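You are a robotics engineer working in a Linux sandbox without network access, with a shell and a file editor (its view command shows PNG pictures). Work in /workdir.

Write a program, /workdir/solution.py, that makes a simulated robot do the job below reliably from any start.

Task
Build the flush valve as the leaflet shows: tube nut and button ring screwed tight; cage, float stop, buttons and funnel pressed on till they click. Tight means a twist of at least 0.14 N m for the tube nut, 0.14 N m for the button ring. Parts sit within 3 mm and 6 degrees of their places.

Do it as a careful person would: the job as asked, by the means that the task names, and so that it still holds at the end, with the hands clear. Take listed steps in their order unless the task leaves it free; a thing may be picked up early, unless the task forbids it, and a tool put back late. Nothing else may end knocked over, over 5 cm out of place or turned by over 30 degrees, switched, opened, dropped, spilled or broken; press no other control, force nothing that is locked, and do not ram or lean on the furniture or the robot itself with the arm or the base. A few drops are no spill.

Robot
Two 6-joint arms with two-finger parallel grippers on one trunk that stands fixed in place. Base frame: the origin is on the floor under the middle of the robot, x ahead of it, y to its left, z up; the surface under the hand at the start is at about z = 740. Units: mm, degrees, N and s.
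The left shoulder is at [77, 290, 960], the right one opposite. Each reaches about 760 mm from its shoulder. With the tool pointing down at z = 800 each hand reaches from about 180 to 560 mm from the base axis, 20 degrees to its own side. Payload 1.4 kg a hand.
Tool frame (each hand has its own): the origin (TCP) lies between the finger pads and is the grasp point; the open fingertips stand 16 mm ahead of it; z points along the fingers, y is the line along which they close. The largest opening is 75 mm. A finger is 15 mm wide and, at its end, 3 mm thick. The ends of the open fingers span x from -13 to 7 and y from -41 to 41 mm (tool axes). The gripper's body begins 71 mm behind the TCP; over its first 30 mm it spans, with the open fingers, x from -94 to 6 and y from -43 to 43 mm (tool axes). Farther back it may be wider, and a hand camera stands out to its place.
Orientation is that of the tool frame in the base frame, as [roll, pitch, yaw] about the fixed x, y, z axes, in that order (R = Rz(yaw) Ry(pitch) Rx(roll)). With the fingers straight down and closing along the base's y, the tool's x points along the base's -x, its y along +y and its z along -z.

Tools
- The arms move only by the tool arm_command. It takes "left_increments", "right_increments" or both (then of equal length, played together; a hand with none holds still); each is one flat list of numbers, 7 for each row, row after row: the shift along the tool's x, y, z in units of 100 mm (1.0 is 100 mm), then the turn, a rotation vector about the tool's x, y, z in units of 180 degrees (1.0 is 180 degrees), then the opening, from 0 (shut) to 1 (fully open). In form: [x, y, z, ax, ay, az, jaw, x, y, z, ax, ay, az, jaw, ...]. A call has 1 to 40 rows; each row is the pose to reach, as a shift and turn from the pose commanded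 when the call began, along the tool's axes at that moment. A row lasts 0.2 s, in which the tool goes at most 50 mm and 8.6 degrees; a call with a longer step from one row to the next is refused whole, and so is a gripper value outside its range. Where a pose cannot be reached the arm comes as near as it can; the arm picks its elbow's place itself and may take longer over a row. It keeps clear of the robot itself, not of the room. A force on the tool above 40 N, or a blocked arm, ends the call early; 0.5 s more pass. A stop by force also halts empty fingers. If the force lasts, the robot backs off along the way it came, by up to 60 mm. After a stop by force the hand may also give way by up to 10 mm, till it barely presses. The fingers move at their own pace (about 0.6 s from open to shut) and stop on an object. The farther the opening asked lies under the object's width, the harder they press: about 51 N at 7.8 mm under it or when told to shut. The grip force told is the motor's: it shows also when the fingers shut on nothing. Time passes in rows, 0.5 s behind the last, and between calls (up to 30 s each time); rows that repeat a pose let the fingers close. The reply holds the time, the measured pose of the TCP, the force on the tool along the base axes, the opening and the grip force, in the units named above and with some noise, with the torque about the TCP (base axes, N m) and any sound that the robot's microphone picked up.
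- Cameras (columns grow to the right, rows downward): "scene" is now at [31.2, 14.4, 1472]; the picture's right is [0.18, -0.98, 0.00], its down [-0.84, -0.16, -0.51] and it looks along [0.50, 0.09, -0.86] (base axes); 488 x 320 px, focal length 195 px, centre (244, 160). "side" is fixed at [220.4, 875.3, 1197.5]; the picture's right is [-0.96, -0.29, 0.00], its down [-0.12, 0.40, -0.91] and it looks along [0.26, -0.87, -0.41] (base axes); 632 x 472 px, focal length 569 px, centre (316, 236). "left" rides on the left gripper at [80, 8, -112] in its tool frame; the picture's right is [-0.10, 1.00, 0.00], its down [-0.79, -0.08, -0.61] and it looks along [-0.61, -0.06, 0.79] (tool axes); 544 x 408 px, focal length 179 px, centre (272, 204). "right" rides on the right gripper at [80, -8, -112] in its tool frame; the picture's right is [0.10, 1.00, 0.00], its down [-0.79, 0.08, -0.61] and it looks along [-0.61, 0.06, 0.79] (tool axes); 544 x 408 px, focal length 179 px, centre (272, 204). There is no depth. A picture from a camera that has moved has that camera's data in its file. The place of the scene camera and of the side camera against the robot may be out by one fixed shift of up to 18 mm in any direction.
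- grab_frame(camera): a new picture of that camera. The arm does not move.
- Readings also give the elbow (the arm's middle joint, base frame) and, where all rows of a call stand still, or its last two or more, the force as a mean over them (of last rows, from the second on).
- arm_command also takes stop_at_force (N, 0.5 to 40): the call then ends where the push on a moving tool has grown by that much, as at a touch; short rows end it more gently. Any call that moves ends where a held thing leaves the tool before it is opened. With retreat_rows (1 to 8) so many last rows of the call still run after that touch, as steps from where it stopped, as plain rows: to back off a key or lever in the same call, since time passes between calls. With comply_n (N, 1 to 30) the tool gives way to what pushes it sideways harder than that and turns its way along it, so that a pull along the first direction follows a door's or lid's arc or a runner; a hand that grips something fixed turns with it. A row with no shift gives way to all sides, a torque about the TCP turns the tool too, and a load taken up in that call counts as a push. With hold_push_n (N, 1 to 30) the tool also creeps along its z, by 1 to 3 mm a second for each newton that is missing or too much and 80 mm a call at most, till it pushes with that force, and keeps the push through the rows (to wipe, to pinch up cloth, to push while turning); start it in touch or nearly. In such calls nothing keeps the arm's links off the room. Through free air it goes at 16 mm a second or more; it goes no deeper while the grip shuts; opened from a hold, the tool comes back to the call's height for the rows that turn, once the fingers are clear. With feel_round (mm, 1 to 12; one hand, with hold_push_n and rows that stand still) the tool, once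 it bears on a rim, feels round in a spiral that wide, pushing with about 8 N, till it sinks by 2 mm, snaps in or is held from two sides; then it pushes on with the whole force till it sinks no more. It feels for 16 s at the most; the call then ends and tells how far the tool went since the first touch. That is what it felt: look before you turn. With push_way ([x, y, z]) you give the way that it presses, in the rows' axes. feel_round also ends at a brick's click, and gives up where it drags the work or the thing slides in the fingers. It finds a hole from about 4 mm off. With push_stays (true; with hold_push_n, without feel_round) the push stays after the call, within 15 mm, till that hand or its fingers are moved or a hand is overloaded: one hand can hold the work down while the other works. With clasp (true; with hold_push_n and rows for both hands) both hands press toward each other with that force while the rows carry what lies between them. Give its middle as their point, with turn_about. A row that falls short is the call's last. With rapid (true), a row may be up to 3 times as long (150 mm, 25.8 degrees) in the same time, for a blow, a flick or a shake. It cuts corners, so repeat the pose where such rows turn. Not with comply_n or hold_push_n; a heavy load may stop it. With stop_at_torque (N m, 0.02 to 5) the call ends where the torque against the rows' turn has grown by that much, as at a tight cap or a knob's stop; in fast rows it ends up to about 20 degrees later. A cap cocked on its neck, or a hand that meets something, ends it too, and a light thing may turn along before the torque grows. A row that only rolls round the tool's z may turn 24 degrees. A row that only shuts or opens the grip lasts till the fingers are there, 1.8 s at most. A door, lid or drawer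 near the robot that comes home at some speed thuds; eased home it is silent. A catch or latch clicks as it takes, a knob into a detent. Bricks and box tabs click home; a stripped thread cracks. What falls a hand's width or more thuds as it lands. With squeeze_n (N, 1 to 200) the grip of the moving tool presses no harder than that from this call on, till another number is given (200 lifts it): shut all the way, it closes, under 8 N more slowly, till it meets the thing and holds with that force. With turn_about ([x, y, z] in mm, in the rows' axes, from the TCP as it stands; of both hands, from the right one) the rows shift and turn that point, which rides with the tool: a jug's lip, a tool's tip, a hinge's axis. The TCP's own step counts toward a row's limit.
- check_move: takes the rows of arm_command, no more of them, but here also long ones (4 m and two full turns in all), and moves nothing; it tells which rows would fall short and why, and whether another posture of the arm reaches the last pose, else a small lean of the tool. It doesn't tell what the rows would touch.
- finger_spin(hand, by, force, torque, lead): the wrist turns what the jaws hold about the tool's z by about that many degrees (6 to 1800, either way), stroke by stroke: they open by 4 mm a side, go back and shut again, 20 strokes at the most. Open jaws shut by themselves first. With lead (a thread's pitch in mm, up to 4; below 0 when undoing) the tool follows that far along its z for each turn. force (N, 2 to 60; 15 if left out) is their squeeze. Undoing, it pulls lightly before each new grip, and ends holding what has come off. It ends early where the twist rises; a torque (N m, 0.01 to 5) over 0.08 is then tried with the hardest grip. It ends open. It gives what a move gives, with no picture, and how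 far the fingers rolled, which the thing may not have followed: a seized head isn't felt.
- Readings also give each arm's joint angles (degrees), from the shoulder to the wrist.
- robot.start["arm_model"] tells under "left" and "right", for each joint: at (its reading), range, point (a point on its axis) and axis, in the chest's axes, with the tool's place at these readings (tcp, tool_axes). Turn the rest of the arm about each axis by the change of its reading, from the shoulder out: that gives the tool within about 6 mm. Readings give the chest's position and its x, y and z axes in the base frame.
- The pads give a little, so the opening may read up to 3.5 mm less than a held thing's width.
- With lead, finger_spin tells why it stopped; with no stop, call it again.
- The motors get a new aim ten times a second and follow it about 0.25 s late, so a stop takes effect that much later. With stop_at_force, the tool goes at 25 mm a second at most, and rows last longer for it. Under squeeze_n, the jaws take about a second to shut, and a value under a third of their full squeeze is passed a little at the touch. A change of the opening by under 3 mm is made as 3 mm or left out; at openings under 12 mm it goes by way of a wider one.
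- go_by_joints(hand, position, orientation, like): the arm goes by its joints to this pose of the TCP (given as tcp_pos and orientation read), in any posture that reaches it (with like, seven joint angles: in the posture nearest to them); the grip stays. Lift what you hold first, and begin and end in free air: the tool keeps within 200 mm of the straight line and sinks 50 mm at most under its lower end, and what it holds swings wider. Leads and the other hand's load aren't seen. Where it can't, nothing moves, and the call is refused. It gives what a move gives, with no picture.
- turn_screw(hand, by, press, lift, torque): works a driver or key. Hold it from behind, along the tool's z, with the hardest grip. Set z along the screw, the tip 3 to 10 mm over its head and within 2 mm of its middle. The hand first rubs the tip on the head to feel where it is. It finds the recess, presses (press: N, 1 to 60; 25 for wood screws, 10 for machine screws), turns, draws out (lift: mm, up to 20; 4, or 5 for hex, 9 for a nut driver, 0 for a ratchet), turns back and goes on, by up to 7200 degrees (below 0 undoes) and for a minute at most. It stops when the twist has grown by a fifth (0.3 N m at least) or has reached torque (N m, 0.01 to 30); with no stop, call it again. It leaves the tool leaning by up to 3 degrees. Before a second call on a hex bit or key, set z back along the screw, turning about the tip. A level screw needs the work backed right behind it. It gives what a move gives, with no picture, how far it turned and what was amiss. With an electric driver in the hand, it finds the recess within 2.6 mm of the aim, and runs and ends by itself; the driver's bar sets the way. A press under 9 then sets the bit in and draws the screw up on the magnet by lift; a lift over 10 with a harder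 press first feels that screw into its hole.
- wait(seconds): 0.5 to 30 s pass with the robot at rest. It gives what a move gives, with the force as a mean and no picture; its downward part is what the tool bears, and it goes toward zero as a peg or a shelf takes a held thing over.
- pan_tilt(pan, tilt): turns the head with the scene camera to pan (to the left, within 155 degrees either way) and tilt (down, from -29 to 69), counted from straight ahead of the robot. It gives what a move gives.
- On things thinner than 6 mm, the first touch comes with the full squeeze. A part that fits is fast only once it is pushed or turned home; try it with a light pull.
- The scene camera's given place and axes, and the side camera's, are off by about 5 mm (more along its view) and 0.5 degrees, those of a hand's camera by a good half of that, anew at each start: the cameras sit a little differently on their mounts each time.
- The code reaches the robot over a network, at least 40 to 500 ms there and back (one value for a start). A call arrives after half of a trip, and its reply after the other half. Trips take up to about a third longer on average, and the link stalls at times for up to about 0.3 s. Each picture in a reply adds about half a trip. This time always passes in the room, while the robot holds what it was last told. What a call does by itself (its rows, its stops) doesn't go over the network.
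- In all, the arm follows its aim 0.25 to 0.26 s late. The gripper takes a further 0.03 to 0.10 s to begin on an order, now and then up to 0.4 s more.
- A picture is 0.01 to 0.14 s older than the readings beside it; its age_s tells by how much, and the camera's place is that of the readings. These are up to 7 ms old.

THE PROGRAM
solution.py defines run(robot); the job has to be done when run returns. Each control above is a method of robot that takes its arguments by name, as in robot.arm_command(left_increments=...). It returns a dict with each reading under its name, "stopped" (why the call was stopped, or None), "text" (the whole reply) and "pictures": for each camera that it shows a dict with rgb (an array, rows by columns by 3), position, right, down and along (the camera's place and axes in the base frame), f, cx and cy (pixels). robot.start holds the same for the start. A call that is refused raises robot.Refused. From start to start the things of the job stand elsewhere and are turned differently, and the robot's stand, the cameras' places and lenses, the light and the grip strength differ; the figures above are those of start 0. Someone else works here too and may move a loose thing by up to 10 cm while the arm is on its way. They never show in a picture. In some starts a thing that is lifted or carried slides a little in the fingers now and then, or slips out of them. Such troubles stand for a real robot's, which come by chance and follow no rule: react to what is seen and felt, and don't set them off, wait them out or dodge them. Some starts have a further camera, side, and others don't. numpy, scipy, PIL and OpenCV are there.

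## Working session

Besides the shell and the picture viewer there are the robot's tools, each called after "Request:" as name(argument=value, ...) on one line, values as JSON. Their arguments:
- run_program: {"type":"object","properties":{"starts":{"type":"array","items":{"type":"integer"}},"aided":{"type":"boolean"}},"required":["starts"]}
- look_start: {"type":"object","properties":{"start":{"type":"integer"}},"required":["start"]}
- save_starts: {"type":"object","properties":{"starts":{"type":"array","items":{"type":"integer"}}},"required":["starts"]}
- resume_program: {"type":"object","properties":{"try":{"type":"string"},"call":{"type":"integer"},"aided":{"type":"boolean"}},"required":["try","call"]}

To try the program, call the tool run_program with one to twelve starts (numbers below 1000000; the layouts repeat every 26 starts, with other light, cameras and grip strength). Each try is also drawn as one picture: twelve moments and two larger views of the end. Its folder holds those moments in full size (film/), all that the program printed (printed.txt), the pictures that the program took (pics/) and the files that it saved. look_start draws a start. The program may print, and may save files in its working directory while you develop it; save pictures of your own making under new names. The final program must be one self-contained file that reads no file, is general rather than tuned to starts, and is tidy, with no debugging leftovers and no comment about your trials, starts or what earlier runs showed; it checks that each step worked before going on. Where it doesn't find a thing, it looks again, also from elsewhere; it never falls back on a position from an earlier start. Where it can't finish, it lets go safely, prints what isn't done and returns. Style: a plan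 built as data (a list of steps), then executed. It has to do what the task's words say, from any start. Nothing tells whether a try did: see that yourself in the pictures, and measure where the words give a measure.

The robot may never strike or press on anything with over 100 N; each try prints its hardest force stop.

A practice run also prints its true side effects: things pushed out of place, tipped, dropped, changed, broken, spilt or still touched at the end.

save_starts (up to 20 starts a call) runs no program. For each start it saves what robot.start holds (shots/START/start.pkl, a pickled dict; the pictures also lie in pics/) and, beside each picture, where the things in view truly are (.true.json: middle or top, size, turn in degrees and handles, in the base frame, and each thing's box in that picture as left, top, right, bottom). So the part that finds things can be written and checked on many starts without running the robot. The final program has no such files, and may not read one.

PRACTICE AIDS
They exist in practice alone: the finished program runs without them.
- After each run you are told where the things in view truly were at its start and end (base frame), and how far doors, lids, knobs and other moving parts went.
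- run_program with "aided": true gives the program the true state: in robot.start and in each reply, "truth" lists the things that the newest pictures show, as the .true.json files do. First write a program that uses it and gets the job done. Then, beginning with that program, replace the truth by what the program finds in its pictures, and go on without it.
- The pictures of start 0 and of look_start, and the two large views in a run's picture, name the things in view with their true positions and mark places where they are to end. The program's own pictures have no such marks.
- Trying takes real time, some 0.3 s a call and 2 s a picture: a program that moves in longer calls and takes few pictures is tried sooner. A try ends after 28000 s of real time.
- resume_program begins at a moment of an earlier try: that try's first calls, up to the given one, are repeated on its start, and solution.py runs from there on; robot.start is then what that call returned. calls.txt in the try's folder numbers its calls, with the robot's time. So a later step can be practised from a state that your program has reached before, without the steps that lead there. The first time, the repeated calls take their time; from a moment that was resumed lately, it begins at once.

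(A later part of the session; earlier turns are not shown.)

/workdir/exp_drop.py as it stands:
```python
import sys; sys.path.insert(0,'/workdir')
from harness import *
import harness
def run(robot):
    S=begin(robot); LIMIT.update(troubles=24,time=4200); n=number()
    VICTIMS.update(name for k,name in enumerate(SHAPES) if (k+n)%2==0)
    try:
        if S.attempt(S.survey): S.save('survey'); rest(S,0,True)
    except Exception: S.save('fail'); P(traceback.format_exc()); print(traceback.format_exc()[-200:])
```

```bash
cd /workdir && sed -n '/def lose/,$p' src/h_find.py | head -230
```

```text
    def lose(self, name):
        """Stops trusting where a part is; the search for it begins there."""
        self.covered = norm(SPOTS[:, :2] - self.belief[name][:2, 3], axis=1) / 100
        self.trust[name] = 0.0

    def dropped(self, name):
        self.lose(name)
        self.belief.forget(name)
        self.unproven |= {name} & set(KNOBS)

    def inside_table(self, points):
        """How far inside the table's edges each point (x, y) is."""
        return (TABLE_HALF - abs((points - self.table[:2, 3]) @ self.table[:2, :2])).min(-1)

    def settle(self, name):
        """Takes in that a part rests on the table."""
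        belief = self.belief
        rest = min(rests(name), key=lambda R: abs(tilt(R) - tilt(belief[name])))
        if lying(rest):
            belief.pin(name, lambda T: T[2, 2:] - rest[2, 2:], [0.002, 0.1])
        else:
            belief.pin(name, lambda T: T[2, [0, 1, 3]] - rest[2, [0, 1, 3]], [0.001, 0.001, 0.1])

    def look(self, hand, *doubts):
        """Loose parts that new viewpoints should show and don't come into doubt."""
        rating, eye = super().look(hand, *doubts), self.belief[hand + ' camera'][:3, 3]
        if norm(eye - self.viewpoint) > 60:
            self.viewpoint = eye
            for name, (edges, share) in rating.items():
                if self.loose(name) and edges.seen > 0.8 and edges.size > 15:
                    self.trust[name] = min(self.trust[name] + share - FAIR, SURE + 1)
        return rating

    def discover(self, picture, hand, names):
        """Searches a picture for these parts, and puts each where all pictures together speak most for it."""
        belief = self.belief
        self.study(picture, hand)
        camera = belief[hand + ' camera']
        placed = {name: belief[name] for name in self.parts() if name not in names}
        sight = Sight(picture, camera, self.arm_solids(hand, self.arms.joints(hand))[:2] + self.other_arm(hand)
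                      + [(LEAFLET, self.leaflet)] + [(SHAPES[name], T) for name, T in placed.items()])
        free, X = bare(picture, camera, sight.screens), carry(inv(camera), SPOTS)
        pixels = picture.project(X)
        self.covered += (picture.inside(pixels, 15) * picture.sample(np.float32(free), pixels)
                         * (250 / norm(X, axis=1)) ** 2)
        self.album = [sight] + self.album[:15]
        new = [Lead(name, belief[name]) for name in names if name in belief]
        new += [Lead(name, T) for name in names for patch in patches((picture.tint(COLOUR[name]) > 0.5) & free)
                if self.inside_table(picture.on_level(camera, patch.mean(0), TABLE + 10)[:2]) > -25
                for T in sightings(picture, camera, name, patch, sight.screens)]
        self.leads = ([lead.weigh([sight]) for lead in self.leads if lead.name in names and lead.weight > 0]
                      + [lead.weigh(self.album) for lead in new])
        self.leads.sort(key=lambda lead: -lead.weight)
        chosen = {}
        for lead in self.leads:
            name, T = lead.name, lead.pose
            if lead.weight > 0.1 and not any(overlap(name, T, other, S)
                                             for other, S in placed.items() if other != name):
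                if name not in chosen:
                    chosen[name], placed[name], self.trust[name] = lead, T, lead.weight
                elif not alike(name, T, placed[name]):
                    self.trust[name] = min(self.trust[name], 4 * (chosen[name].weight - lead.weight))
        for name in names:
            if name in belief and name in chosen and not alike(name, belief[name], placed[name]):
                belief.forget(name)
            if name in chosen and name not in belief:
                belief.put(name, hand + ' camera', inv(camera) @ placed[name], spread(10, 6))
                belief.attach(name, None)
                self.settle(name)
                self.unproven |= {name} & set(KNOBS) if lying(placed[name]) else set()
            self.trust[name] *= name in chosen
        self.study(picture, hand)

    def furnish(self, unseen=()):
        """Sets the fixed obstacles, with a lid over the table as high as the tallest of the unseen parts."""
        heights = [np.ptp(SHAPES[name].corners, axis=0)[[1, 2]].max() + 24 * (not self.loose(name)) for name in unseen]
        self.fixtures = [(UNSEEN, shift(z=TABLE + height)) for height in sorted(heights)[-1:]]
        if self.table is not None:
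            self.fixtures += [(WALLS, self.table), (LEAFLET_ROOM, self.leaflet)]

    def survey(self):
        """Finds the furniture with the head's camera, and takes pictures all over the table with the hands' cameras."""
        self.furnish(SHAPES)
        for hand in SIDE:
            self.park(hand)
        views, tour = [], []
        for pan, down_by in ((0, 58), (12, 52), (-12, 52)):
            self.robot.pan_tilt(pan=pan, tilt=down_by)
            picture = self.frame('scene')
            views.append((*find_furniture(picture), picture))
            if views[-1][2] > 0.5:
                break
        self.table, self.leaflet, _, overview = max(views, key=lambda view: view[2])
        self.furnish(SHAPES)
        for hand, side in SIDE.items():
            for x, y, heading, lean in LOOKOUTS:
                with suppress(NoWay):
                    self.travel(hand, shift(x, y * side, 940) @ down(heading * side, lean))
                    tour.append((hand, self.shoot(hand), self.arms.joints(hand)))
            self.park(hand)
        self.chart(tour, overview)

    def chart(self, tour, overview):
        """Goes through the pictures twice: first the bright parts calibrate the cameras, then all are sought."""
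        belief, now = self.belief, dict(self.belief.joints)
        for names in ([name for name in SHAPES if COLOUR[name] in HUES], SHAPES):
            self.album, self.leads, self.trust = [], [], dict.fromkeys(SHAPES, 0.0)
            for hand, picture, joints in tour:
                belief.read(hand, joints)
                self.calibrate(hand, picture)
                self.discover(picture, hand, [name for name in self.unsure() if name in names])
                belief.read(hand, now[hand])
            belief.put('head', None, overview.stated, spread(14, 1.2))
            solids = {name: (SHAPES[name], COLOUR[name]) for name in self.parts()}
            overview.stated = align(belief, overview, 'head', solids, lambda *_: [])[0]['head']
            self.table, self.leaflet, _ = find_furniture(overview)

    def approach(self, point, merit, distances, but=()):
        """Takes either hand to where it sees a point; returns that hand, or None."""
        for hand in sorted(SIDE, key=lambda hand: norm(point[:2] - shoulder(hand)[:2])):
            for crowded in (True, False):
                if not self.busy(hand) and self.go_and_see(hand, point, merit, distances=distances, but=but):
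                    return hand
                if crowded and norm((self.belief[OTHER[hand]][:3, 3] - point)[:2]) < 250:
                    self.park(OTHER[hand])
        return None

    def overlook(self, point, radius, but):
        """Takes a hand to a view from above, and from a side picked by chance, of all within a radius of the point."""
        side, near = unit(self.random.normal(size=2)), max(160, 4.5 * radius)
        return self.approach(point, lambda way: 0.7 * way[:, :2] @ side - 2 * abs(way[:, 2] - 0.8),
                             near + np.array([0, 50, 110, 180]), but)

    def relocate(self):
        """Finds the valve again after it has been moved."""
        family = self.family('foot')
        self.furnish(family)
        for _ in range(6):
            hand = self.overlook(carry(self.belief['foot'], [0, 0, 50]), 65, family)
            if hand and self.sees(hand, 'foot', 60, range(0, 360, 20)):
                self.trust['foot'] = 2 * SURE
                break
        self.furnish()

    def search(self, *needed):
        """Looks at the parts in doubt from new sides, and over the table for the missing, till all are known."""
        belief, visits = self.belief, dict.fromkeys(SHAPES, 0)
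        if self.trust['foot'] < SURE and not self.loose('foot'):
            self.relocate()
        for _ in range(40):
            unsure = self.unsure()
            wanted = [name for name in unsure if name in needed or visits[name] < 8 or name == 'foot']
            if not wanted:
                break
            self.furnish(unsure)
            name = min(wanted, key=lambda name: visits[name] + 2.5 * (name not in belief))
            visits[name] += 1
            if name in belief and (visits[name] == 1 or self.trust[name] > 0 and visits[name] % 4):
                hand = self.overlook(carry(belief[name], SHAPES[name].middle), SHAPES[name].radius, unsure)
            else:
                spot = SPOTS[(self.covered + 99 * (self.inside_table(SPOTS[:, :2]) < 0)).argmin()]
                self.covered += 0.7 * (norm(SPOTS - spot, axis=1) < 80)
                hand = self.overlook(spot, 50, unsure)
            if hand:
                self.discover(self.shoot(hand), hand, unsure)
            if visits[name] > 5 and self.trust[name] > SURE / 2:
                self.trust[name] = SURE
        self.album, self.leads = [], []
        self.furnish()
        missing = [name for name in ('foot', *needed) if self.trust[name] < SURE / 4 and name in self.unsure()]
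        if missing:
            raise Trouble('cannot find the ' + ' and the '.join(missing))

    def hollowness(self, name, top):
        """How much one end of a knob looks like the one with the bore, or None if it can't be seen."""
        profile, belief = SHAPES[name].pieces[0].profile, self.belief
        bore, (radius, height) = profile[1, 0], profile.max(0)
        outward = belief[name][:3, 2] * (1 if top else -1)
        hand = self.approach(carry(belief[name], [0, 0, height * top]),
                             lambda way: 3 * (way @ outward).clip(None, 0.85), (130, 160, 200), [name])
        if hand and self.sees(hand, name):
            picture, M = self.shoot(hand), inv(belief[hand + ' camera']) @ belief[name]
            if unit(-M[:3, 3]) @ M[:3, 2] * (1 if top else -1) > 0.4:
                a = np.linspace(0, 2 * np.pi, 24, endpoint=False)
                inner, outer = (picture.sample(picture.rgb, picture.project(carry(
                    M, np.c_[r * np.cos(a), r * np.sin(a), 0 * a + height * top])))
                    for r in (0.45 * bore, (bore + radius) / 2))
                face = np.median(outer, axis=0)
                return np.median(norm(inner - face, axis=1)) / (norm(face) + 30)
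        return None

    def check_ends(self, name):
        """Looks from close by which way round a knob rests; it stays unproven till that was seen with it standing."""
        belief, votes = self.belief, 0.0
        up = belief[name][2, 2]
        for sign in (1, -1):
            value = self.hollowness(name, sign > 0) if sign * up > -0.5 and abs(votes) < 0.2 else None
            votes += 0 if value is None else sign * (0.3 - value)
        if votes < 0:
            middle = shift(*SHAPES[name].middle)
            belief.local[name] = belief[name] @ middle @ turn('x', 180) @ inv(middle)
        if votes and not lying(belief[name]):
            self.unproven.discard(name)

    def likeness(self, rating, name):
        """How well a picture bears out a part and its family."""
        return mean_share([rating[other] for other in self.family(name) if other in rating])

    def sees(self, hand, name, mm=30, yaws=(0, -15, 15, -30, 30)):
        """Whether a new picture shows the part within about so many mm and such turns; the belief follows it."""
        picture, belief, base = self.shoot(hand), self.belief, self.bottom(name)
        best = self.likeness(self.study(picture, hand, (base, spread([4, 4, 0.1], [0.1, 0.1, 6]))), name), belief.copy()
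        if best[0] > (FAIR if mm <= 30 else 0.6):
            return True
        before, turned = belief.copy(), base in KEYED or lying(belief[base])
        for yaw in yaws if turned else (0,):
            belief.become(before.copy())
            middle = shift(*carry(belief[base], SHAPES[base].middle))
            belief.local[base] = middle @ turn('z', yaw) @ inv(middle) @ belief[base]
            belief.loosen(base, spread([mm, mm, 0.1], [0.1, 0.1, 8]))
            best = max(best, (self.likeness(self.study(picture, hand), name), belief.copy()), key=lambda pair: pair[0])
        belief.become(best[1] if best[0] > 0.55 else before)
        return best[0] > 0.55
```

```bash
cd /workdir && cat harness.py | cut -c1-260
```

```text
"""dev harness: logging, overlays, checkpoints"""
from dv import *
import traceback,functools,tab
KNOWN=tuple([h+'_'+k+':' for h in SIDE for k in 'tcp_pos,orientation,contact_force,mean force,ft_torque,opening,gripper_force,joint angles,elbow'.split(',')]+['time_s','chest ','head pan','stops so far'])
INJECT={}; VICTIMS=set()
class Logged:
    def __init__(s,robot,n=0): s.r=robot; s.n=n; s.start=robot.start; s.Refused=robot.Refused; s.t=0; s.truth={}; s.last=robot.start
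    def __getattr__(s,k):
        if k.startswith('__') or k=='r': raise AttributeError(k)
        f=getattr(s.r,k)
        def g(**a):
            hit=False
            if k=='arm_command' and INJECT.get('hand') and len(a.get(INJECT['hand']+'_increments',[]))>=7*INJECT['rows']:
                key=INJECT.pop('hand')+'_increments'; R=np.reshape(a[key],(-1,7)); R=R[:max(3,int(round(INJECT['at']*len(R))))]; R[-2:,6]=min(1,(INJECT['width']+14)/75); a[key]=R.ravel().tolist(); hit=True
            s.n+=1; r=f(**a)
            if hit: r=dict(r); r['stopped']='INJECTED: the held thing left the tool'
            pass; s.t=r.get('time_s',s.t); s.last=r
            if r.get('truth'): s.truth={NAME.get(t['name'],t['name']):t for t in r['truth']}
            extra=[l for l in r['text'].split('\n') if l.strip() and not l.startswith(KNOWN) and 'joints allow' not in l and l!=r['stopped']]
            if k!='grab_frame':
                h='left' if 'left_increments' in a or a.get('hand')=='left' else 'right'
                o={x:y for x,y in a.items() if 'incr' not in x}
                P('    #%d %s %s rows %d'%(s.n,k[:3],h[0],len(a.get(h+'_increments',[]))//7),o or '',ns(r.get(h+'_tcp_pos'),1),'F',ns(r.get(h+'_mean force') or r.get(h+'_contact_force'),0),'M',ns(r.get(h+'_ft_torque'),2),'jaw',r.get(h+'_opening'),ns([r.get(h+'
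            return r
        return g
LOG=[None,None]
def ns(v,d): return ' '.join('%.*f'%(d,x) for x in v)
def P(*a):
    if LOG[0] is None: LOG[0]=open('log.txt','w')
    print('%6.1f'%(LOG[1].t if LOG[1] else 0),*a,file=LOG[0],flush=True)
def short(v):
    if isinstance(v,np.ndarray) and v.shape==(4,4): return 'T(%.0f,%.0f,%.0f;yaw %.0f tilt %.0f)'%(*v[:3,3],bearing(v[:2,0]),tilt(v))
    if isinstance(v,np.ndarray) and v.ndim==3: return 'poses'
    if isinstance(v,np.ndarray) and v.ndim==1 and len(v)>3: return '[%.0f..%.0f]'%(v[0],v[-1])
    if isinstance(v,Fit): return v.part
    if isinstance(v,Grasp): return 'G(h%g l%g)'%(v.height,v.lean)
    if isinstance(v,(tuple,list)): return '('+','.join(short(x) for x in v)[:150]+')'
    if callable(v) or isinstance(v,dict): return '.'
    if isinstance(v,float): return '%.2f'%v
    return str(v)
def traced(cls,names):
    for n in names:
        if not hasattr(cls,n): continue
        def mk(n,f):
            @functools.wraps(f)
            def g(self,*a,**k):
                t=time.process_time(); P('>',n,*map(short,a)); r=f(self,*a,**k)
                if r is not None or time.process_time()-t>3: P('<',n,short(r),'cpu %.1f'%(time.process_time()-t))
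                return r
            return g
        setattr(cls,n,mk(n,getattr(cls,n)))
TOP=[c for c in vars(core).values() if isinstance(c,type) and issubclass(c,Scene)][-1]
RNG=np.random.default_rng(abs(hash(os.getcwd()))%999)
class Dev(TOP):
    focus=None
    def study(self,picture,hand,*doubts):
        t=time.process_time(); before=self.belief.copy(); R=super().study(picture,hand,*doubts); B=self.belief; n=self.robot.n
        os.makedirs('ov',exist_ok=True)
        P('  look',hand[0],'#%d'%n,' '.join('%s%s:%d'%(k[:2],k[-2:],100*q) for k,(e,q) in R.items()),'cpu %.1f'%(time.process_time()-t))
        f=doubts[0][0] if doubts else None
        f=self.focus.part if self.focus and (f=='foot' or f is None) else f
        if f in B:
            extra=''
            if self.focus and self.focus.part==f and norm(self.offset(self.focus)[:2,3])<15:
                O=self.offset(self.focus); extra='seat off %s tilt %s'%(O[:3,3].round(2),deg(O[:2,2]).round(1))
            if B.parent[f] in SIDE: extra+=' in hand %s'%B.local[f][:3,3].round(1)
            P('      ',f,short(B[f]),'moved',(B[f]-before[f])[:3,3].round(1) if f in before else '',extra,'| foot',short(B['foot']) if 'foot' in B else '')
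        pickle.dump(dict(shot=dict(f=picture.focal,cx=picture.centre[0]+.5,cy=picture.centre[1]+.5,rgb=picture.rgb.astype(np.uint8),right=picture.stated[:3,0],down=picture.stated[:3,1],along=picture.stated[:3,2],position=picture.stated[:3,3]),
            hand=hand,focus=f,before=small(before),after=small(B,0),doubts=doubts,openings={h:self.arms.opening(h) for h in SIDE},truth=self.robot.truth,rating={k:q for k,(e,q) in R.items()}),open('ov/%04d.pkl'%n,'wb'))
        return R
    def route(self,hand,goal):
        t=time.process_time(); r=super().route(hand,goal)
        if r is None: P('NOROUTE',hand,'start',why(self,hand,self.arms.joints(hand)),'goal',goal.round(),why(self,hand,goal))
        elif time.process_time()-t>2: P('slow route %.1f'%(time.process_time()-t),len(r))
        return r
    def carry_to(self,hand,T):
        name,g=self.held[hand]
        if name in VICTIMS:
            VICTIMS.discard(name); INJECT.update(hand=hand,rows=6,at=RNG.uniform(.15,.95),width=g.width); builtins.print('%.0f drop'%self.robot.t,name,'%.2f'%INJECT['at'])
        super().carry_to(hand,T); INJECT.pop('hand',None)
    def search(self,*a):
        u=self.unsure(); super().search(*a)
        for n in u:
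            t=self.robot.truth.get(n)
            P('FOUND',n,short(self.belief[n]) if n in self.belief else None,'trust %.1f'%self.trust[n],'TRUE',t and (t['centre'],t.get('tilt')))
    def save(self,tag):
        d={k:v for k,v in vars(self).items() if k not in('robot','arms')}; a={k:v for k,v in vars(self.arms).items() if k!='robot'}; a['reply']={k:v for k,v in a['reply'].items() if k!='pictures'}
        pickle.dump((d,a,self.robot.n),open('ck_%s.pkl'%tag.replace(' ','_'),'wb')); P('== checkpoint',tag,'call',self.robot.n)
def small(B,cov=1):
    B=B.copy(); B.cov=B.cov if cov else None; return B
traced(Dev,'tumble look_on_base relocate hover mount twist hollowness check_ends free_hands attempt prepare lose lower put_aside fetch next_move pick put_down move travel watch bring_on press leave screw stroke choose_site close_on park survey search seize hol
def begin(robot,ck=None):
    if ck:
        d,a,n=pickle.load(open(ck,'rb')); R=Logged(robot,n); LOG[1]=R; S=Dev.__new__(Dev); vars(S).update(d); S.robot=R; S.arms=Arms.__new__(Arms); vars(S.arms).update(a); S.arms.robot=R; return S
    R=Logged(robot); LOG[1]=R; return Dev(R)
def number(): return int(os.getcwd().split('start')[-1])
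def quick_start(S,start):
    B=S.belief
    for n,t in tab.truth(start).items():
        if n in NAME: B.put(NAME[n],None,truepose(t),spread([1,1,.1],[.1,.1,1]) if t['tilt']<45 else spread([1,1,.5],[2,2,2]))
    for h in SIDE: P('cal',S.calibrate(h,Picture(S.robot.start['pictures'][h])))
    for h in SIDE: S.travel(h,PARK[h])
    S.robot.pan_tilt(pan=0,tilt=58)
    S.table,S.leaflet,sc=find_furniture(S.frame('scene')); S.furnish()
    for n in SHAPES: S.trust[n]=SURE+.9
    for h in SIDE:
        s=SIDE[h]
        for x,y,z,hd,ln in [(300,280,940,-10,0),(400,60,940,-10,25)]:
            S.travel(h,shift(x,y*s,z)@down(hd*s,ln)); pic=S.shoot(h); P('cal',S.calibrate(h,pic),B.local[h+' camera'][:3,3]); S.study(pic,h)
        S.park(h)
def why(S,hand,q):
    """gap per solid/obstacle"""
    q=np.atleast_2d(q); names=['tips','body','cam']+[n for n in S.parts() if S.root(n)==hand]+['upper','fore','wrist']
    obs=list(zip(['wall','leaflet']+[n for n in S.parts() if not S.root(n)],S.standing()))+[('trunk',(TRUNK,np.eye(4)))]+[('other%d'%k,o) for k,o in enumerate(S.other_arm(hand))]
    out=[]
    for n,(s,T) in zip(names,S.arm_solids(hand,q)):
        for m,o in obs:
            if m=='trunk' and n in('upper','fore','wrist'): continue
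            g=clearance(s,T,[o]).min()
            if g<19: out.append('%s-%s %.0f'%(n,m,g))
        if headroom(s,T).min()<19: out.append('%s-table %.0f'%(n,headroom(s,T).min()))
    return out
def report(S,start):
    B=S.belief; tr={NAME[n]:t for n,t in tab.truth(start).items() if n in NAME}
    A=np.array([carry(B[n],SHAPES[n].middle)[:2] for n in S.parts()]); Q=np.array([tr[n]['centre'][:2] for n in S.parts()])
    M=cv2.estimateAffinePartial2D(A,Q,method=cv2.LMEDS)[0]; E=norm(A@M[:,:2].T+M[:,2]-Q,axis=1); out=[]
    for n,e in zip(S.parts(),E):
        k=0 if n in KEYED else 2; a=truepose(tr[n])[:3,k]@B[n][:3,k]; a=deg(np.arccos(np.clip(abs(a) if n in REVERSIBLE and n not in KNOBS else a,-1,1)))
        if e>5 or a>12: out.append((n,int(e),int(a)))
    lf=tab.truth(start).get('leaflet'); L=M[:,:2]@carry(S.leaflet,LEAFLET.middle)[:2]+M[:,2]
    return 'WRONG %s missing %s yaw %.1f err %.1f leaflet %s'%(out,[n for n in SHAPES if n not in B],bearing(M[:,0]),E.mean(),(L-lf['centre'][:2]).round() if lf else '')
import builtins
class Abort(Exception): pass
LIMIT={'troubles':8,'time':3200}; COUNT=[0]
def _print(*a):
    P('PRINT',*a); builtins.print('%.0f'%LOG[1].t,*a); COUNT[0]+=a[0]=='Trouble:'
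    if a[0]=='Trouble:' and (COUNT[0]>LIMIT['troubles'] or LOG[1].t>LIMIT['time']): raise Abort()
core.print=_print
_disc=Dev.discover
def disc(self,*a):
    _disc(self,*a); P('  unsure',' '.join('%s:%.1f%s'%(n,self.trust[n],'' if n in self.belief else 'X') for n in self.unsure() if n in a[2]))
Dev.discover=disc
_chart=Dev.chart
def chart(self,tour,overview):
    pickle.dump((tour,overview,self.table,self.leaflet,dict(self.belief.joints),self.mounts),open('tour.pkl','wb')); _chart(self,tour,overview)
    P('RESULT',report(self,number()%26))
Dev.chart=chart
_ff=core.find_furniture
def ff(p): r=_ff(p); P('furniture',short(r)); return r
core.find_furniture=ff
def rest(S,first=0,prepare=False,last=13):
    undone,fit=list(PLAN[first:last]),None
    if not prepare or S.attempt(S.prepare):
        if prepare: S.save('foot')
        for fit in PLAN[first:last]:
            S.focus=fit; ok=S.attempt(S.mount,fit); S.save(fit.part)
            if ok: undone.remove(fit)
            elif S.belief.parent.get(fit.part)!=fit.base: break
    S.withdraw(fit); core.print('UNDONE',[f.part for f in undone],'calls',S.robot.n,'cpu %.0f'%time.process_time())
```

```bash
cd /workdir && cp exp_drop.py solution.py; df -h . | tail -1
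```

```text
/dev/vda        252G   32G   50G  39% /
```

Request:
run_program(starts=[111,112,113,114,115,116,117], aided=true)

```text
start 111: the program ran to its end; ended at 168 s after 98 calls; force stops 0; side effects: none; picture: runs/037_start111/film.png
truly, at the start (base frame, mm): valve foot middle [547.0, 212.0, 790.0], turned -87.0 degrees; valve seal middle [368.0, 428.0, 747.0], turned 46.0 degrees; valve piston middle [472.0, -50.0, 774.0], turned 109.0 degrees; ring float middle [266.0, 348.0, 755.0], turned -66.0 degrees; overflow tube middle [564.0, -81.0, 807.0], turned -106.0 degrees; side float middle [386.0, -30.0, 754.0], turned -110.0 degrees; valve cover middle [403.0, -309.0, 755.0], turned 43.0 degrees; tube nut middle [318.0, 103.0, 747.0], turned 63.0 degrees; valve cage middle [422.0, 246.0, 768.0], turned 56.0 degrees; float stop middle [470.0, 107.0, 748.0], turned -67.0 degrees; button ring middle [285.0, -293.0, 747.0], turned 39.0 degrees; large flush button middle [364.0, 30.0, 749.0], turned 32.0 degrees; small flush button middle [299.0, -80.0, 747.0], turned 171.0 degrees; overflow funnel middle [391.0, -128.0, 753.0], turned -86.0 degrees; leaflet middle [716.0, 126.0, 873.0], turned -88.0 degrees
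truly, at the end (base frame, mm): valve foot middle [298.0, -44.0, 800.0], turned -94.0 degrees; valve seal middle [368.0, 428.0, 747.0], turned 46.0 degrees; valve piston middle [472.0, -50.0, 774.0], turned 109.0 degrees; ring float middle [266.0, 348.0, 755.0], turned -66.0 degrees; overflow tube middle [564.0, -81.0, 807.0], turned -106.0 degrees; side float middle [386.0, -30.0, 754.0], turned -110.0 degrees; valve cover middle [403.0, -309.0, 755.0], turned 43.0 degrees; tube nut middle [318.0, 103.0, 747.0], turned 63.0 degrees; valve cage middle [422.0, 246.0, 768.0], turned 56.0 degrees; float stop middle [470.0, 107.0, 748.0], turned -67.0 degrees; button ring middle [285.0, -293.0, 747.0], turned 39.0 degrees; large flush button middle [348.0, 154.0, 749.0], turned 2.0 degrees; small flush button middle [299.0, -87.0, 747.0], turned -99.0 degrees; overflow funnel middle [391.0, -128.0, 753.0], turned -86.0 degrees
103 drop large button 0.78
105 Trouble: INJECTED: the held thing left the tool
153 Trouble: no grasp brings the tube nearer to its place
153 Trouble: no grasp brings the tube nearer to its place
168 Trouble: no grasp brings the tube nearer to its place
168 Trouble: no grasp brings the tube nearer to its place
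168 Trouble: no grasp brings the tube nearer to its place
168 Trouble: no grasp brings the tube nearer to its place
168 Trouble: no grasp brings the tube nearer to its place
168 UNDONE ['tube', 'nut', 'seal', 'piston', 'ring float', 'cage', 'side float', 'float stop', 'cover', 'button ring', 'small button', 'large button', 'funnel'] calls 98 cpu 131

start 112: the program ran to its end; ended at 2225 s after 1521 calls; force stops 0; side effects: none; picture: runs/037_start112/film.png
truly, at the start (base frame, mm): valve foot middle [511.0, -83.0, 790.0], turned -55.0 degrees; valve seal middle [297.0, 179.0, 747.0], turned -11.0 degrees; valve piston middle [309.0, 275.0, 774.0], turned 41.0 degrees; ring float middle [406.0, 173.0, 755.0], turned 25.0 degrees; overflow tube middle [410.0, -210.0, 807.0], turned -105.0 degrees; side float middle [381.0, 309.0, 754.0], turned -72.0 degrees; valve cover middle [313.0, -92.0, 755.0], turned 154.0 degrees; tube nut middle [522.0, -224.0, 747.0], turned -92.0 degrees; valve cage middle [643.0, 192.0, 768.0], turned 101.0 degrees; float stop middle [477.0, 34.0, 748.0], turned -34.0 degrees; button ring middle [289.0, -300.0, 747.0], turned 131.0 degrees; large flush button middle [263.0, -181.0, 749.0], turned 58.0 degrees; small flush button middle [570.0, -431.0, 747.0], turned 36.0 degrees; overflow funnel middle [531.0, -338.0, 753.0], turned 156.0 degrees
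truly, at the end (base frame, mm): valve foot middle [309.0, 55.0, 790.0], turned 75.0 degrees; valve seal middle [307.0, 46.0, 763.0], turned -74.0 degrees; valve piston middle [307.0, 47.0, 804.0], turned 140.0 degrees; ring float middle [307.0, 46.0, 789.0], turned -93.0 degrees; overflow tube middle [323.0, 109.0, 823.0], turned -94.0 degrees; side float middle [294.0, -1.0, 804.0], turned 81.0 degrees; valve cover middle [313.0, 72.0, 864.0], turned 74.0 degrees; tube nut middle [323.0, 109.0, 772.0], turned -49.0 degrees; valve cage middle [306.0, 47.0, 806.0], turned 75.0 degrees; float stop middle [293.0, -1.0, 837.0], turned 172.0 degrees; button ring middle [306.0, 47.0, 870.0], turned 148.0 degrees; large flush button middle [303.0, 37.0, 880.0], turned 58.0 degrees; small flush button middle [309.0, 58.0, 880.0], turned 143.0 degrees; overflow funnel middle [323.0, 109.0, 891.0], turned -171.0 degrees
124 drop foot 0.83
130 Trouble: INJECTED: the held thing left the tool
270 drop nut 0.28
276 Trouble: INJECTED: the held thing left the tool
731 The nut is tight at 0.44 N m.
820 drop piston 0.60
831 Trouble: INJECTED: the held thing left the tool
1052 drop cage 0.44
1060 Trouble: INJECTED: the held thing left the tool
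1243 The cage has clicked.
1348 drop float stop 0.32
1351 Trouble: INJECTED: the held thing left the tool
1430 The float stop has clicked.
1517 drop button ring 0.46
1526 Trouble: INJECTED: the held thing left the tool
1894 The button ring is tight at 0.40 N m.
1923 drop small button 0.49
1933 Trouble: INJECTED: the held thing left the tool
2066 The small button has clicked.
2143 The large button has clicked.
2207 The funnel has clicked.
2225 UNDONE [] calls 1521 cpu 467

start 113: the program ran to its end; ended at 286 s after 134 calls; force stops 0; side effects: none; picture: runs/037_start113/film.png
truly, at the start (base frame, mm): valve foot middle [302.0, -160.0, 790.0], turned -92.0 degrees; valve seal middle [654.0, 64.0, 747.0], turned -20.0 degrees; valve piston middle [533.0, -2.0, 774.0], turned -149.0 degrees; ring float middle [305.0, 152.0, 755.0], turned -64.0 degrees; overflow tube middle [558.0, -352.0, 807.0], turned -120.0 degrees; side float middle [394.0, 35.0, 754.0], turned 113.0 degrees; valve cover middle [370.0, -441.0, 755.0], turned -31.0 degrees; tube nut middle [381.0, -202.0, 747.0], turned 170.0 degrees; valve cage middle [477.0, 206.0, 768.0], turned -177.0 degrees; float stop middle [467.0, 118.0, 748.0], turned -36.0 degrees; button ring middle [507.0, -267.0, 747.0], turned -29.0 degrees; large flush button middle [572.0, -493.0, 749.0], turned -153.0 degrees; small flush button middle [628.0, -184.0, 747.0], turned -118.0 degrees; overflow funnel middle [452.0, -141.0, 753.0], turned 61.0 degrees
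truly, at the end (base frame, mm): valve foot middle [336.0, -52.0, 790.0], turned -89.0 degrees; valve seal middle [654.0, 64.0, 747.0], turned -20.0 degrees; valve piston middle [533.0, -2.0, 774.0], turned -149.0 degrees; ring float middle [305.0, 152.0, 755.0], turned -64.0 degrees; overflow tube middle [375.0, -174.0, 753.0], turned -98.0 degrees; side float middle [372.0, 137.0, 754.0], turned 119.0 degrees; valve cover middle [370.0, -441.0, 755.0], turned -31.0 degrees; tube nut middle [378.0, -213.0, 747.0], turned 171.0 degrees; valve cage middle [477.0, 206.0, 768.0], turned -177.0 degrees; float stop middle [467.0, 118.0, 748.0], turned -36.0 degrees; button ring middle [507.0, -267.0, 747.0], turned -29.0 degrees; large flush button middle [572.0, -493.0, 749.0], turned -153.0 degrees; small flush button middle [628.0, -184.0, 747.0], turned -118.0 degrees; overflow funnel middle [452.0, -141.0, 753.0], turned 61.0 degrees
101 drop side float 0.30
156 drop tube 0.59
159 Trouble: INJECTED: the held thing left the tool
274 Trouble: no grasp brings the tube nearer to its place
286 Trouble: no grasp brings the tube nearer to its place
286 Trouble: no grasp brings the tube nearer to its place
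286 Trouble: no grasp brings the tube nearer to its place
286 Trouble: no grasp brings the tube nearer to its place
286 Trouble: no grasp brings the tube nearer to its place
286 UNDONE ['tube', 'nut', 'seal', 'piston', 'ring float', 'cage', 'side float', 'float stop', 'cover', 'button ring', 'small button', 'large button', 'funnel'] calls 134 cpu 136

start 114: the program ran to its end; ended at 2002 s after 1521 calls; force stops 0; side effects: none; picture: runs/037_start114/film.png
truly, at the start (base frame, mm): valve foot middle [388.0, 193.0, 790.0], turned -85.0 degrees; valve seal middle [385.0, 448.0, 747.0], turned 137.0 degrees; valve piston middle [441.0, -112.0, 774.0], turned 55.0 degrees; ring float middle [526.0, -8.0, 755.0], turned -82.0 degrees; overflow tube middle [654.0, -149.0, 807.0], turned -66.0 degrees; side float middle [526.0, 373.0, 754.0], turned -76.0 degrees; valve cover middle [660.0, -282.0, 755.0], turned -15.0 degrees; tube nut middle [627.0, 52.0, 747.0], turned -134.0 degrees; valve cage middle [507.0, 141.0, 768.0], turned 108.0 degrees; float stop middle [583.0, 399.0, 748.0], turned -51.0 degrees; button ring middle [458.0, -455.0, 747.0], turned -111.0 degrees; large flush button middle [442.0, -251.0, 749.0], turned 65.0 degrees; small flush button middle [343.0, -209.0, 747.0], turned -106.0 degrees; overflow funnel middle [444.0, -364.0, 753.0], turned 115.0 degrees
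truly, at the end (base frame, mm): valve foot middle [378.0, 107.0, 790.0], turned 86.0 degrees; valve seal middle [378.0, 98.0, 763.0], turned 13.0 degrees; valve piston middle [377.0, 99.0, 804.0], turned -103.0 degrees; ring float middle [377.0, 99.0, 789.0], turned -119.0 degrees; overflow tube middle [382.0, 163.0, 823.0], turned -72.0 degrees; side float middle [374.0, 49.0, 804.0], turned -107.0 degrees; valve cover middle [380.0, 125.0, 864.0], turned 85.0 degrees; tube nut middle [382.0, 162.0, 772.0], turned 57.0 degrees; valve cage middle [377.0, 98.0, 806.0], turned -27.0 degrees; float stop middle [374.0, 49.0, 837.0], turned 2.0 degrees; button ring middle [377.0, 99.0, 870.0], turned 87.0 degrees; large flush button middle [377.0, 89.0, 880.0], turned 35.0 degrees; small flush button middle [378.0, 110.0, 880.0], turned -126.0 degrees; overflow funnel middle [382.0, 162.0, 891.0], turned 179.0 degrees
114 drop cage 0.71
117 Trouble: INJECTED: the held thing left the tool
167 drop foot 0.66
173 Trouble: INJECTED: the held thing left the tool
299 drop nut 0.25
302 Trouble: INJECTED: the held thing left the tool
794 The nut is tight at 0.56 N m.
882 drop piston 0.24
891 Trouble: INJECTED: the held thing left the tool
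1034 Trouble: the cage is not where it was
1165 The cage has clicked.
1252 drop float stop 0.67
1258 Trouble: INJECTED: the held thing left the tool
1386 The float stop has clicked.
1475 drop button ring 0.83
1481 Trouble: INJECTED: the held thing left the tool
1619 The button ring is tight at 0.29 N m.
1649 drop small button 0.31
1652 Trouble: INJECTED: the held thing left the tool
1742 The small button has clicked.
1808 The large button has clicked.
1987 The funnel has clicked.
2002 UNDONE [] calls 1521 cpu 400

start 115: the program ran to its end; ended at 386 s after 233 calls; force stops 0; side effects: none; picture: runs/037_start115/film.png
truly, at the start (base frame, mm): valve foot middle [483.0, 98.0, 790.0], turned -61.0 degrees; valve seal middle [441.0, 230.0, 747.0], turned -165.0 degrees; valve piston middle [335.0, 334.0, 774.0], turned -110.0 degrees; ring float middle [362.0, 147.0, 755.0], turned -112.0 degrees; overflow tube middle [416.0, -125.0, 807.0], turned -56.0 degrees; side float middle [472.0, -75.0, 754.0], turned 96.0 degrees; valve cover middle [380.0, -240.0, 755.0], turned 3.0 degrees; tube nut middle [532.0, -139.0, 747.0], turned 163.0 degrees; valve cage middle [464.0, 340.0, 768.0], turned -30.0 degrees; float stop middle [382.0, 412.0, 748.0], turned 102.0 degrees; button ring middle [286.0, -320.0, 747.0], turned 6.0 degrees; large flush button middle [322.0, 26.0, 749.0], turned 77.0 degrees; small flush button middle [542.0, -337.0, 747.0], turned -118.0 degrees; overflow funnel middle [603.0, -291.0, 753.0], turned 114.0 degrees; leaflet middle [717.0, 145.0, 873.0], turned -97.0 degrees
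truly, at the end (base frame, mm): valve foot middle [331.0, 53.0, 790.0], turned 90.0 degrees; valve seal middle [441.0, 230.0, 747.0], turned -165.0 degrees; valve piston middle [335.0, 334.0, 774.0], turned -110.0 degrees; ring float middle [506.0, 506.0, 755.0], turned -76.0 degrees; overflow tube middle [615.0, 187.0, 753.0], turned -7.0 degrees; side float middle [532.0, -47.0, 754.0], turned 95.0 degrees; valve cover middle [380.0, -240.0, 755.0], turned 3.0 degrees; tube nut middle [532.0, -139.0, 747.0], turned 163.0 degrees; valve cage middle [464.0, 340.0, 768.0], turned -30.0 degrees; float stop middle [382.0, 412.0, 748.0], turned 102.0 degrees; button ring middle [286.0, -320.0, 747.0], turned 6.0 degrees; large flush button middle [421.0, 464.0, 749.0], turned -25.0 degrees; small flush button middle [542.0, -337.0, 747.0], turned -118.0 degrees; overflow funnel middle [603.0, -291.0, 753.0], turned 114.0 degrees
80 drop ring float 0.57
84 Trouble: INJECTED: the held thing left the tool
118 drop large button 0.54
121 Trouble: INJECTED: the held thing left the tool
270 drop tube 0.93
278 Trouble: INJECTED: the held thing left the tool
322 Trouble: the fingers missed the tube
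354 Trouble: the tube is not on its base
379 Trouble: no grasp brings the tube nearer to its place
386 Trouble: no grasp brings the tube nearer to its place
386 Trouble: no grasp brings the tube nearer to its place
386 Trouble: no grasp brings the tube nearer to its place
386 UNDONE ['tube', 'nut', 'seal', 'piston', 'ring float', 'cage', 'side float', 'float stop', 'cover', 'button ring', 'small button', 'large button', 'funnel'] calls 233 cpu 159

start 116: the program ran to its end; ended at 1926 s after 1168 calls; force stops 0; side effects: none; picture: runs/037_start116/film.png
truly, at the start (base frame, mm): valve foot middle [459.0, 155.0, 790.0], turned -165.0 degrees; valve seal middle [306.0, 421.0, 747.0], turned 73.0 degrees; valve piston middle [342.0, 610.0, 774.0], turned -119.0 degrees; ring float middle [554.0, 428.0, 755.0], turned -134.0 degrees; overflow tube middle [513.0, 7.0, 807.0], turned -85.0 degrees; side float middle [270.0, 314.0, 754.0], turned -16.0 degrees; valve cover middle [391.0, -184.0, 755.0], turned -99.0 degrees; tube nut middle [327.0, 85.0, 747.0], turned -41.0 degrees; valve cage middle [283.0, 233.0, 768.0], turned 93.0 degrees; float stop middle [413.0, 405.0, 748.0], turned 144.0 degrees; button ring middle [421.0, -53.0, 747.0], turned -62.0 degrees; large flush button middle [604.0, 299.0, 749.0], turned -98.0 degrees; small flush button middle [315.0, 26.0, 747.0], turned -102.0 degrees; overflow funnel middle [298.0, -57.0, 753.0], turned -39.0 degrees; leaflet middle [743.0, 244.0, 873.0], turned -90.0 degrees
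truly, at the end (base frame, mm): valve foot middle [274.0, -39.0, 790.0], turned -91.0 degrees; valve seal middle [275.0, -29.0, 763.0], turned 36.0 degrees; valve piston middle [423.0, -55.0, 765.0], turned -153.0 degrees; ring float middle [554.0, 428.0, 755.0], turned -134.0 degrees; overflow tube middle [273.0, -93.0, 823.0], turned -158.0 degrees; side float middle [270.0, 314.0, 754.0], turned -16.0 degrees; valve cover middle [391.0, -184.0, 755.0], turned -99.0 degrees; tube nut middle [273.0, -94.0, 772.0], turned 46.0 degrees; valve cage middle [283.0, 233.0, 768.0], turned 93.0 degrees; float stop middle [413.0, 405.0, 748.0], turned 144.0 degrees; button ring middle [424.0, -52.0, 747.0], turned -63.0 degrees; large flush button middle [604.0, 299.0, 749.0], turned -98.0 degrees; small flush button middle [280.0, 101.0, 747.0], turned -152.0 degrees; overflow funnel middle [445.0, 10.0, 753.0], turned 66.0 degrees
113 drop small button 0.68
116 Trouble: INJECTED: the held thing left the tool
184 drop foot 0.62
188 Trouble: INJECTED: the held thing left the tool
247 Trouble: the foot is not where it was
330 Trouble: the foot is not where it was
520 drop nut 0.24
525 Trouble: INJECTED: the held thing left the tool
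966 The nut is tight at 0.50 N m.
1102 drop piston 0.75
1114 Trouble: INJECTED: the held thing left the tool
1262 Trouble: stopped in row 7 (right hand): the arm was blocked; the commanded pose is now the measured one
1415 Trouble: cannot find the piston
1545 Trouble: stopped in row 7 (right hand): the arm was blocked; the commanded pose is now the measured one
1714 Trouble: cannot find the piston
1750 Trouble: stopped in row 4 (right hand): the arm was blocked; the commanded pose is now the measured one
1919 Trouble: cannot find the piston
1926 UNDONE ['piston', 'ring float', 'cage', 'side float', 'float stop', 'cover', 'button ring', 'small button', 'large button', 'funnel'] calls 1168 cpu 409

start 117: the program ran to its end; ended at 1573 s after 944 calls; force stops 0; side effects: none; picture: runs/037_start117/film.png
truly, at the start (base frame, mm): valve foot middle [416.0, 215.0, 790.0], turned 128.0 degrees; valve seal middle [589.0, 424.0, 747.0], turned 5.0 degrees; valve piston middle [300.0, 350.0, 774.0], turned -87.0 degrees; ring float middle [616.0, 297.0, 755.0], turned -115.0 degrees; overflow tube middle [626.0, -19.0, 807.0], turned -94.0 degrees; side float middle [562.0, 141.0, 754.0], turned 114.0 degrees; valve cover middle [564.0, -252.0, 755.0], turned -150.0 degrees; tube nut middle [334.0, -153.0, 747.0], turned -163.0 degrees; valve cage middle [422.0, 408.0, 768.0], turned -44.0 degrees; float stop middle [553.0, 221.0, 748.0], turned -119.0 degrees; button ring middle [557.0, 6.0, 747.0], turned -11.0 degrees; large flush button middle [618.0, 184.0, 749.0], turned 145.0 degrees; small flush button middle [399.0, -42.0, 747.0], turned -49.0 degrees; overflow funnel middle [417.0, -135.0, 753.0], turned 159.0 degrees
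truly, at the end (base frame, mm): valve foot middle [342.0, 81.0, 790.0], turned 89.0 degrees; valve seal middle [381.0, 80.0, 764.0], turned -107.0 degrees; valve piston middle [300.0, 350.0, 774.0], turned -87.0 degrees; ring float middle [630.0, 379.0, 755.0], turned -115.0 degrees; overflow tube middle [342.0, 136.0, 823.0], turned 149.0 degrees; side float middle [562.0, 141.0, 754.0], turned 114.0 degrees; valve cover middle [564.0, -252.0, 755.0], turned -150.0 degrees; tube nut middle [342.0, 136.0, 772.0], turned 78.0 degrees; valve cage middle [422.0, 408.0, 768.0], turned -44.0 degrees; float stop middle [553.0, 221.0, 748.0], turned -119.0 degrees; button ring middle [557.0, 6.0, 747.0], turned -11.0 degrees; large flush button middle [618.0, 184.0, 749.0], turned 145.0 degrees; small flush button middle [399.0, -42.0, 747.0], turned -49.0 degrees; overflow funnel middle [417.0, -135.0, 753.0], turned 159.0 degrees
114 drop tube 0.73
117 Trouble: INJECTED: the held thing left the tool
575 The nut is tight at 0.50 N m.
599 drop seal 0.85
611 Trouble: INJECTED: the held thing left the tool
798 Trouble: cannot find the seal
976 Trouble: cannot find the seal
1061 Trouble: stopped in row 19 (right hand): the arm was blocked; the commanded pose is now the measured one
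1183 Trouble: stopped in row 10 (right hand): the arm was blocked; the commanded pose is now the measured one
1373 Trouble: cannot find the seal
1564 Trouble: cannot find the seal
1573 UNDONE ['seal', 'piston', 'ring float', 'cage', 'side float', 'float stop', 'cover', 'button ring', 'small button', 'large button', 'funnel'] calls 944 cpu 289
```

```bash
cd /workdir && cp core.py solution.py
```

```text
(no output)
```

```bash
cd /workdir; grep -v "^ *[0-9.]* *#\|look \|travel\|close_on" runs/037_start111/log.txt | cut -c1-170 | head -60
```

```text
   0.0 > attempt .
   0.0 > free_hands
   0.0 > survey
   0.0 > park left
   2.5 > park right
   6.9 furniture (T(548,4,740;yaw -0 tilt 0),T(615,115,740;yaw 2 tilt 0),0.8721611)
  21.8 > park left
  37.9 > park right
  41.2   unsure seal:0.1 piston:0.0X ring float:0.9 side float:0.0X float stop:0.3 funnel:0.0X
  41.2   unsure seal:0.1 piston:0.0X ring float:0.9 side float:0.0X float stop:0.3 funnel:0.0X
  41.2   unsure seal:0.3 piston:0.1 ring float:0.8 side float:0.3 float stop:0.3 funnel:0.3
  41.2   unsure seal:0.3 piston:0.5 ring float:0.8 float stop:1.1 funnel:0.6
  41.2   unsure seal:0.3 piston:1.2 ring float:0.8
  41.2   unsure seal:0.3 ring float:0.8
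  41.2   unsure seal:0.3 ring float:0.8
  41.2   unsure seal:0.3 ring float:0.8
  41.2   unsure seal:0.2 ring float:0.8
  41.2   unsure seal:0.2 ring float:0.8
  41.2   unsure seal:0.2 ring float:0.8
  41.2   unsure seal:0.2
  41.2 furniture (T(556,8,740;yaw 0 tilt 0),T(621,124,740;yaw 3 tilt 0),0.7186786)
  41.2   unsure foot:0.1 tube:0.0X nut:0.0X seal:0.3 piston:0.0 ring float:1.0 cage:0.3 side float:0.0 float stop:0.3 cover:0.0X button ring:0.5 large button:0.1 small bu
  41.2   unsure foot:0.4 tube:0.0X nut:0.0X seal:0.4 piston:0.0 ring float:1.0 cage:0.8 side float:0.0 float stop:0.9 cover:0.0X button ring:0.5 large button:0.1 small bu
  41.2   unsure foot:0.4 tube:0.0X nut:0.5 seal:0.7 piston:0.1 side float:0.5 float stop:0.9 cover:0.0X button ring:0.7 large button:0.3 small button:0.3 funnel:0.3
  41.2   unsure foot:0.6 tube:0.4 nut:0.9 seal:0.7 piston:0.6 cover:0.0X button ring:0.7 large button:0.8 small button:0.1 funnel:0.6
  41.2   unsure foot:1.0 tube:0.5 nut:0.9 seal:0.7 cover:0.5 button ring:0.7 large button:0.4 small button:0.6
  41.2   unsure tube:0.6 seal:0.7 cover:0.5 button ring:0.7 small button:0.2
  41.2   unsure tube:0.6 seal:0.7 cover:0.9 button ring:0.7 small button:0.7
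  41.2   unsure tube:0.6 seal:0.7 button ring:0.7 small button:0.7
  41.2   unsure tube:0.2 seal:0.8 small button:0.1
  41.2   unsure tube:0.7 seal:0.7 small button:0.2
  41.2   unsure tube:0.8 seal:0.7
  41.2   unsure tube:0.8 seal:0.9
  41.2 furniture (T(552,-4,740;yaw 0 tilt 0),T(620,124,740;yaw 2 tilt 0),0.6939472)
  41.2 RESULT WRONG [('tube', 238, 89), ('small button', 260, 90)] missing [] yaw -0.1 err 36.2 leaflet 
  41.2 < survey None cpu 91.0
  41.2 < attempt True cpu 91.0
  41.2 == checkpoint survey call 31
  41.2 > attempt .
  41.2 > free_hands
  41.2 > search
  75.2   unsure tube:0.9 seal:0.9
  79.9   unsure tube:0.9
  82.9   unsure tube:1.0
  85.1   unsure tube:1.0
  88.7   unsure 
  88.7 FOUND tube T(622,219,753;yaw 3 tilt 90) trust 1.2 TRUE ([564.0, -81.0, 807.0], 0)
  88.7 FOUND seal T(363,430,740;yaw -0 tilt 0) trust 1.6 TRUE ([368.0, 428.0, 747.0], 0)
  88.7 < search None cpu 5.5
  88.7 > prepare
  88.7 > choose_site
  88.7 < choose_site T(295,-30,740;yaw -90 tilt 0) cpu 0.3
  88.7 > clear_away large button
  88.7 > move large button (T(470,30,740;yaw 0 tilt 0),T(365,165,740;yaw 0 tilt 0),T(455,-375,740;yaw 0 tilt 0),T(275,135,740;yaw 0 tilt 0),T(440,345,740;yaw 0 tilt 0),T(
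  88.7 > fetch large button .
  88.7 > check_ends large button
  88.7 > hollowness large button True
  92.7        large button T(359,32,740;yaw -0 tilt 0) moved [ 0.  -0.1 -0. ]  | foot T(541,223,740;yaw -87 tilt 0)
  92.7 < hollowness 0.0025252416 cpu 0.5
  92.7 > next_move large button ((T(470,30,740;yaw 0 tilt 0),.),(T(365,165,740;yaw 0 tilt 0),.),(T(455,-375,740;yaw 0 tilt 0),.),(T(275,135,740;yaw 0 tilt 0),.),(T(440,34
```

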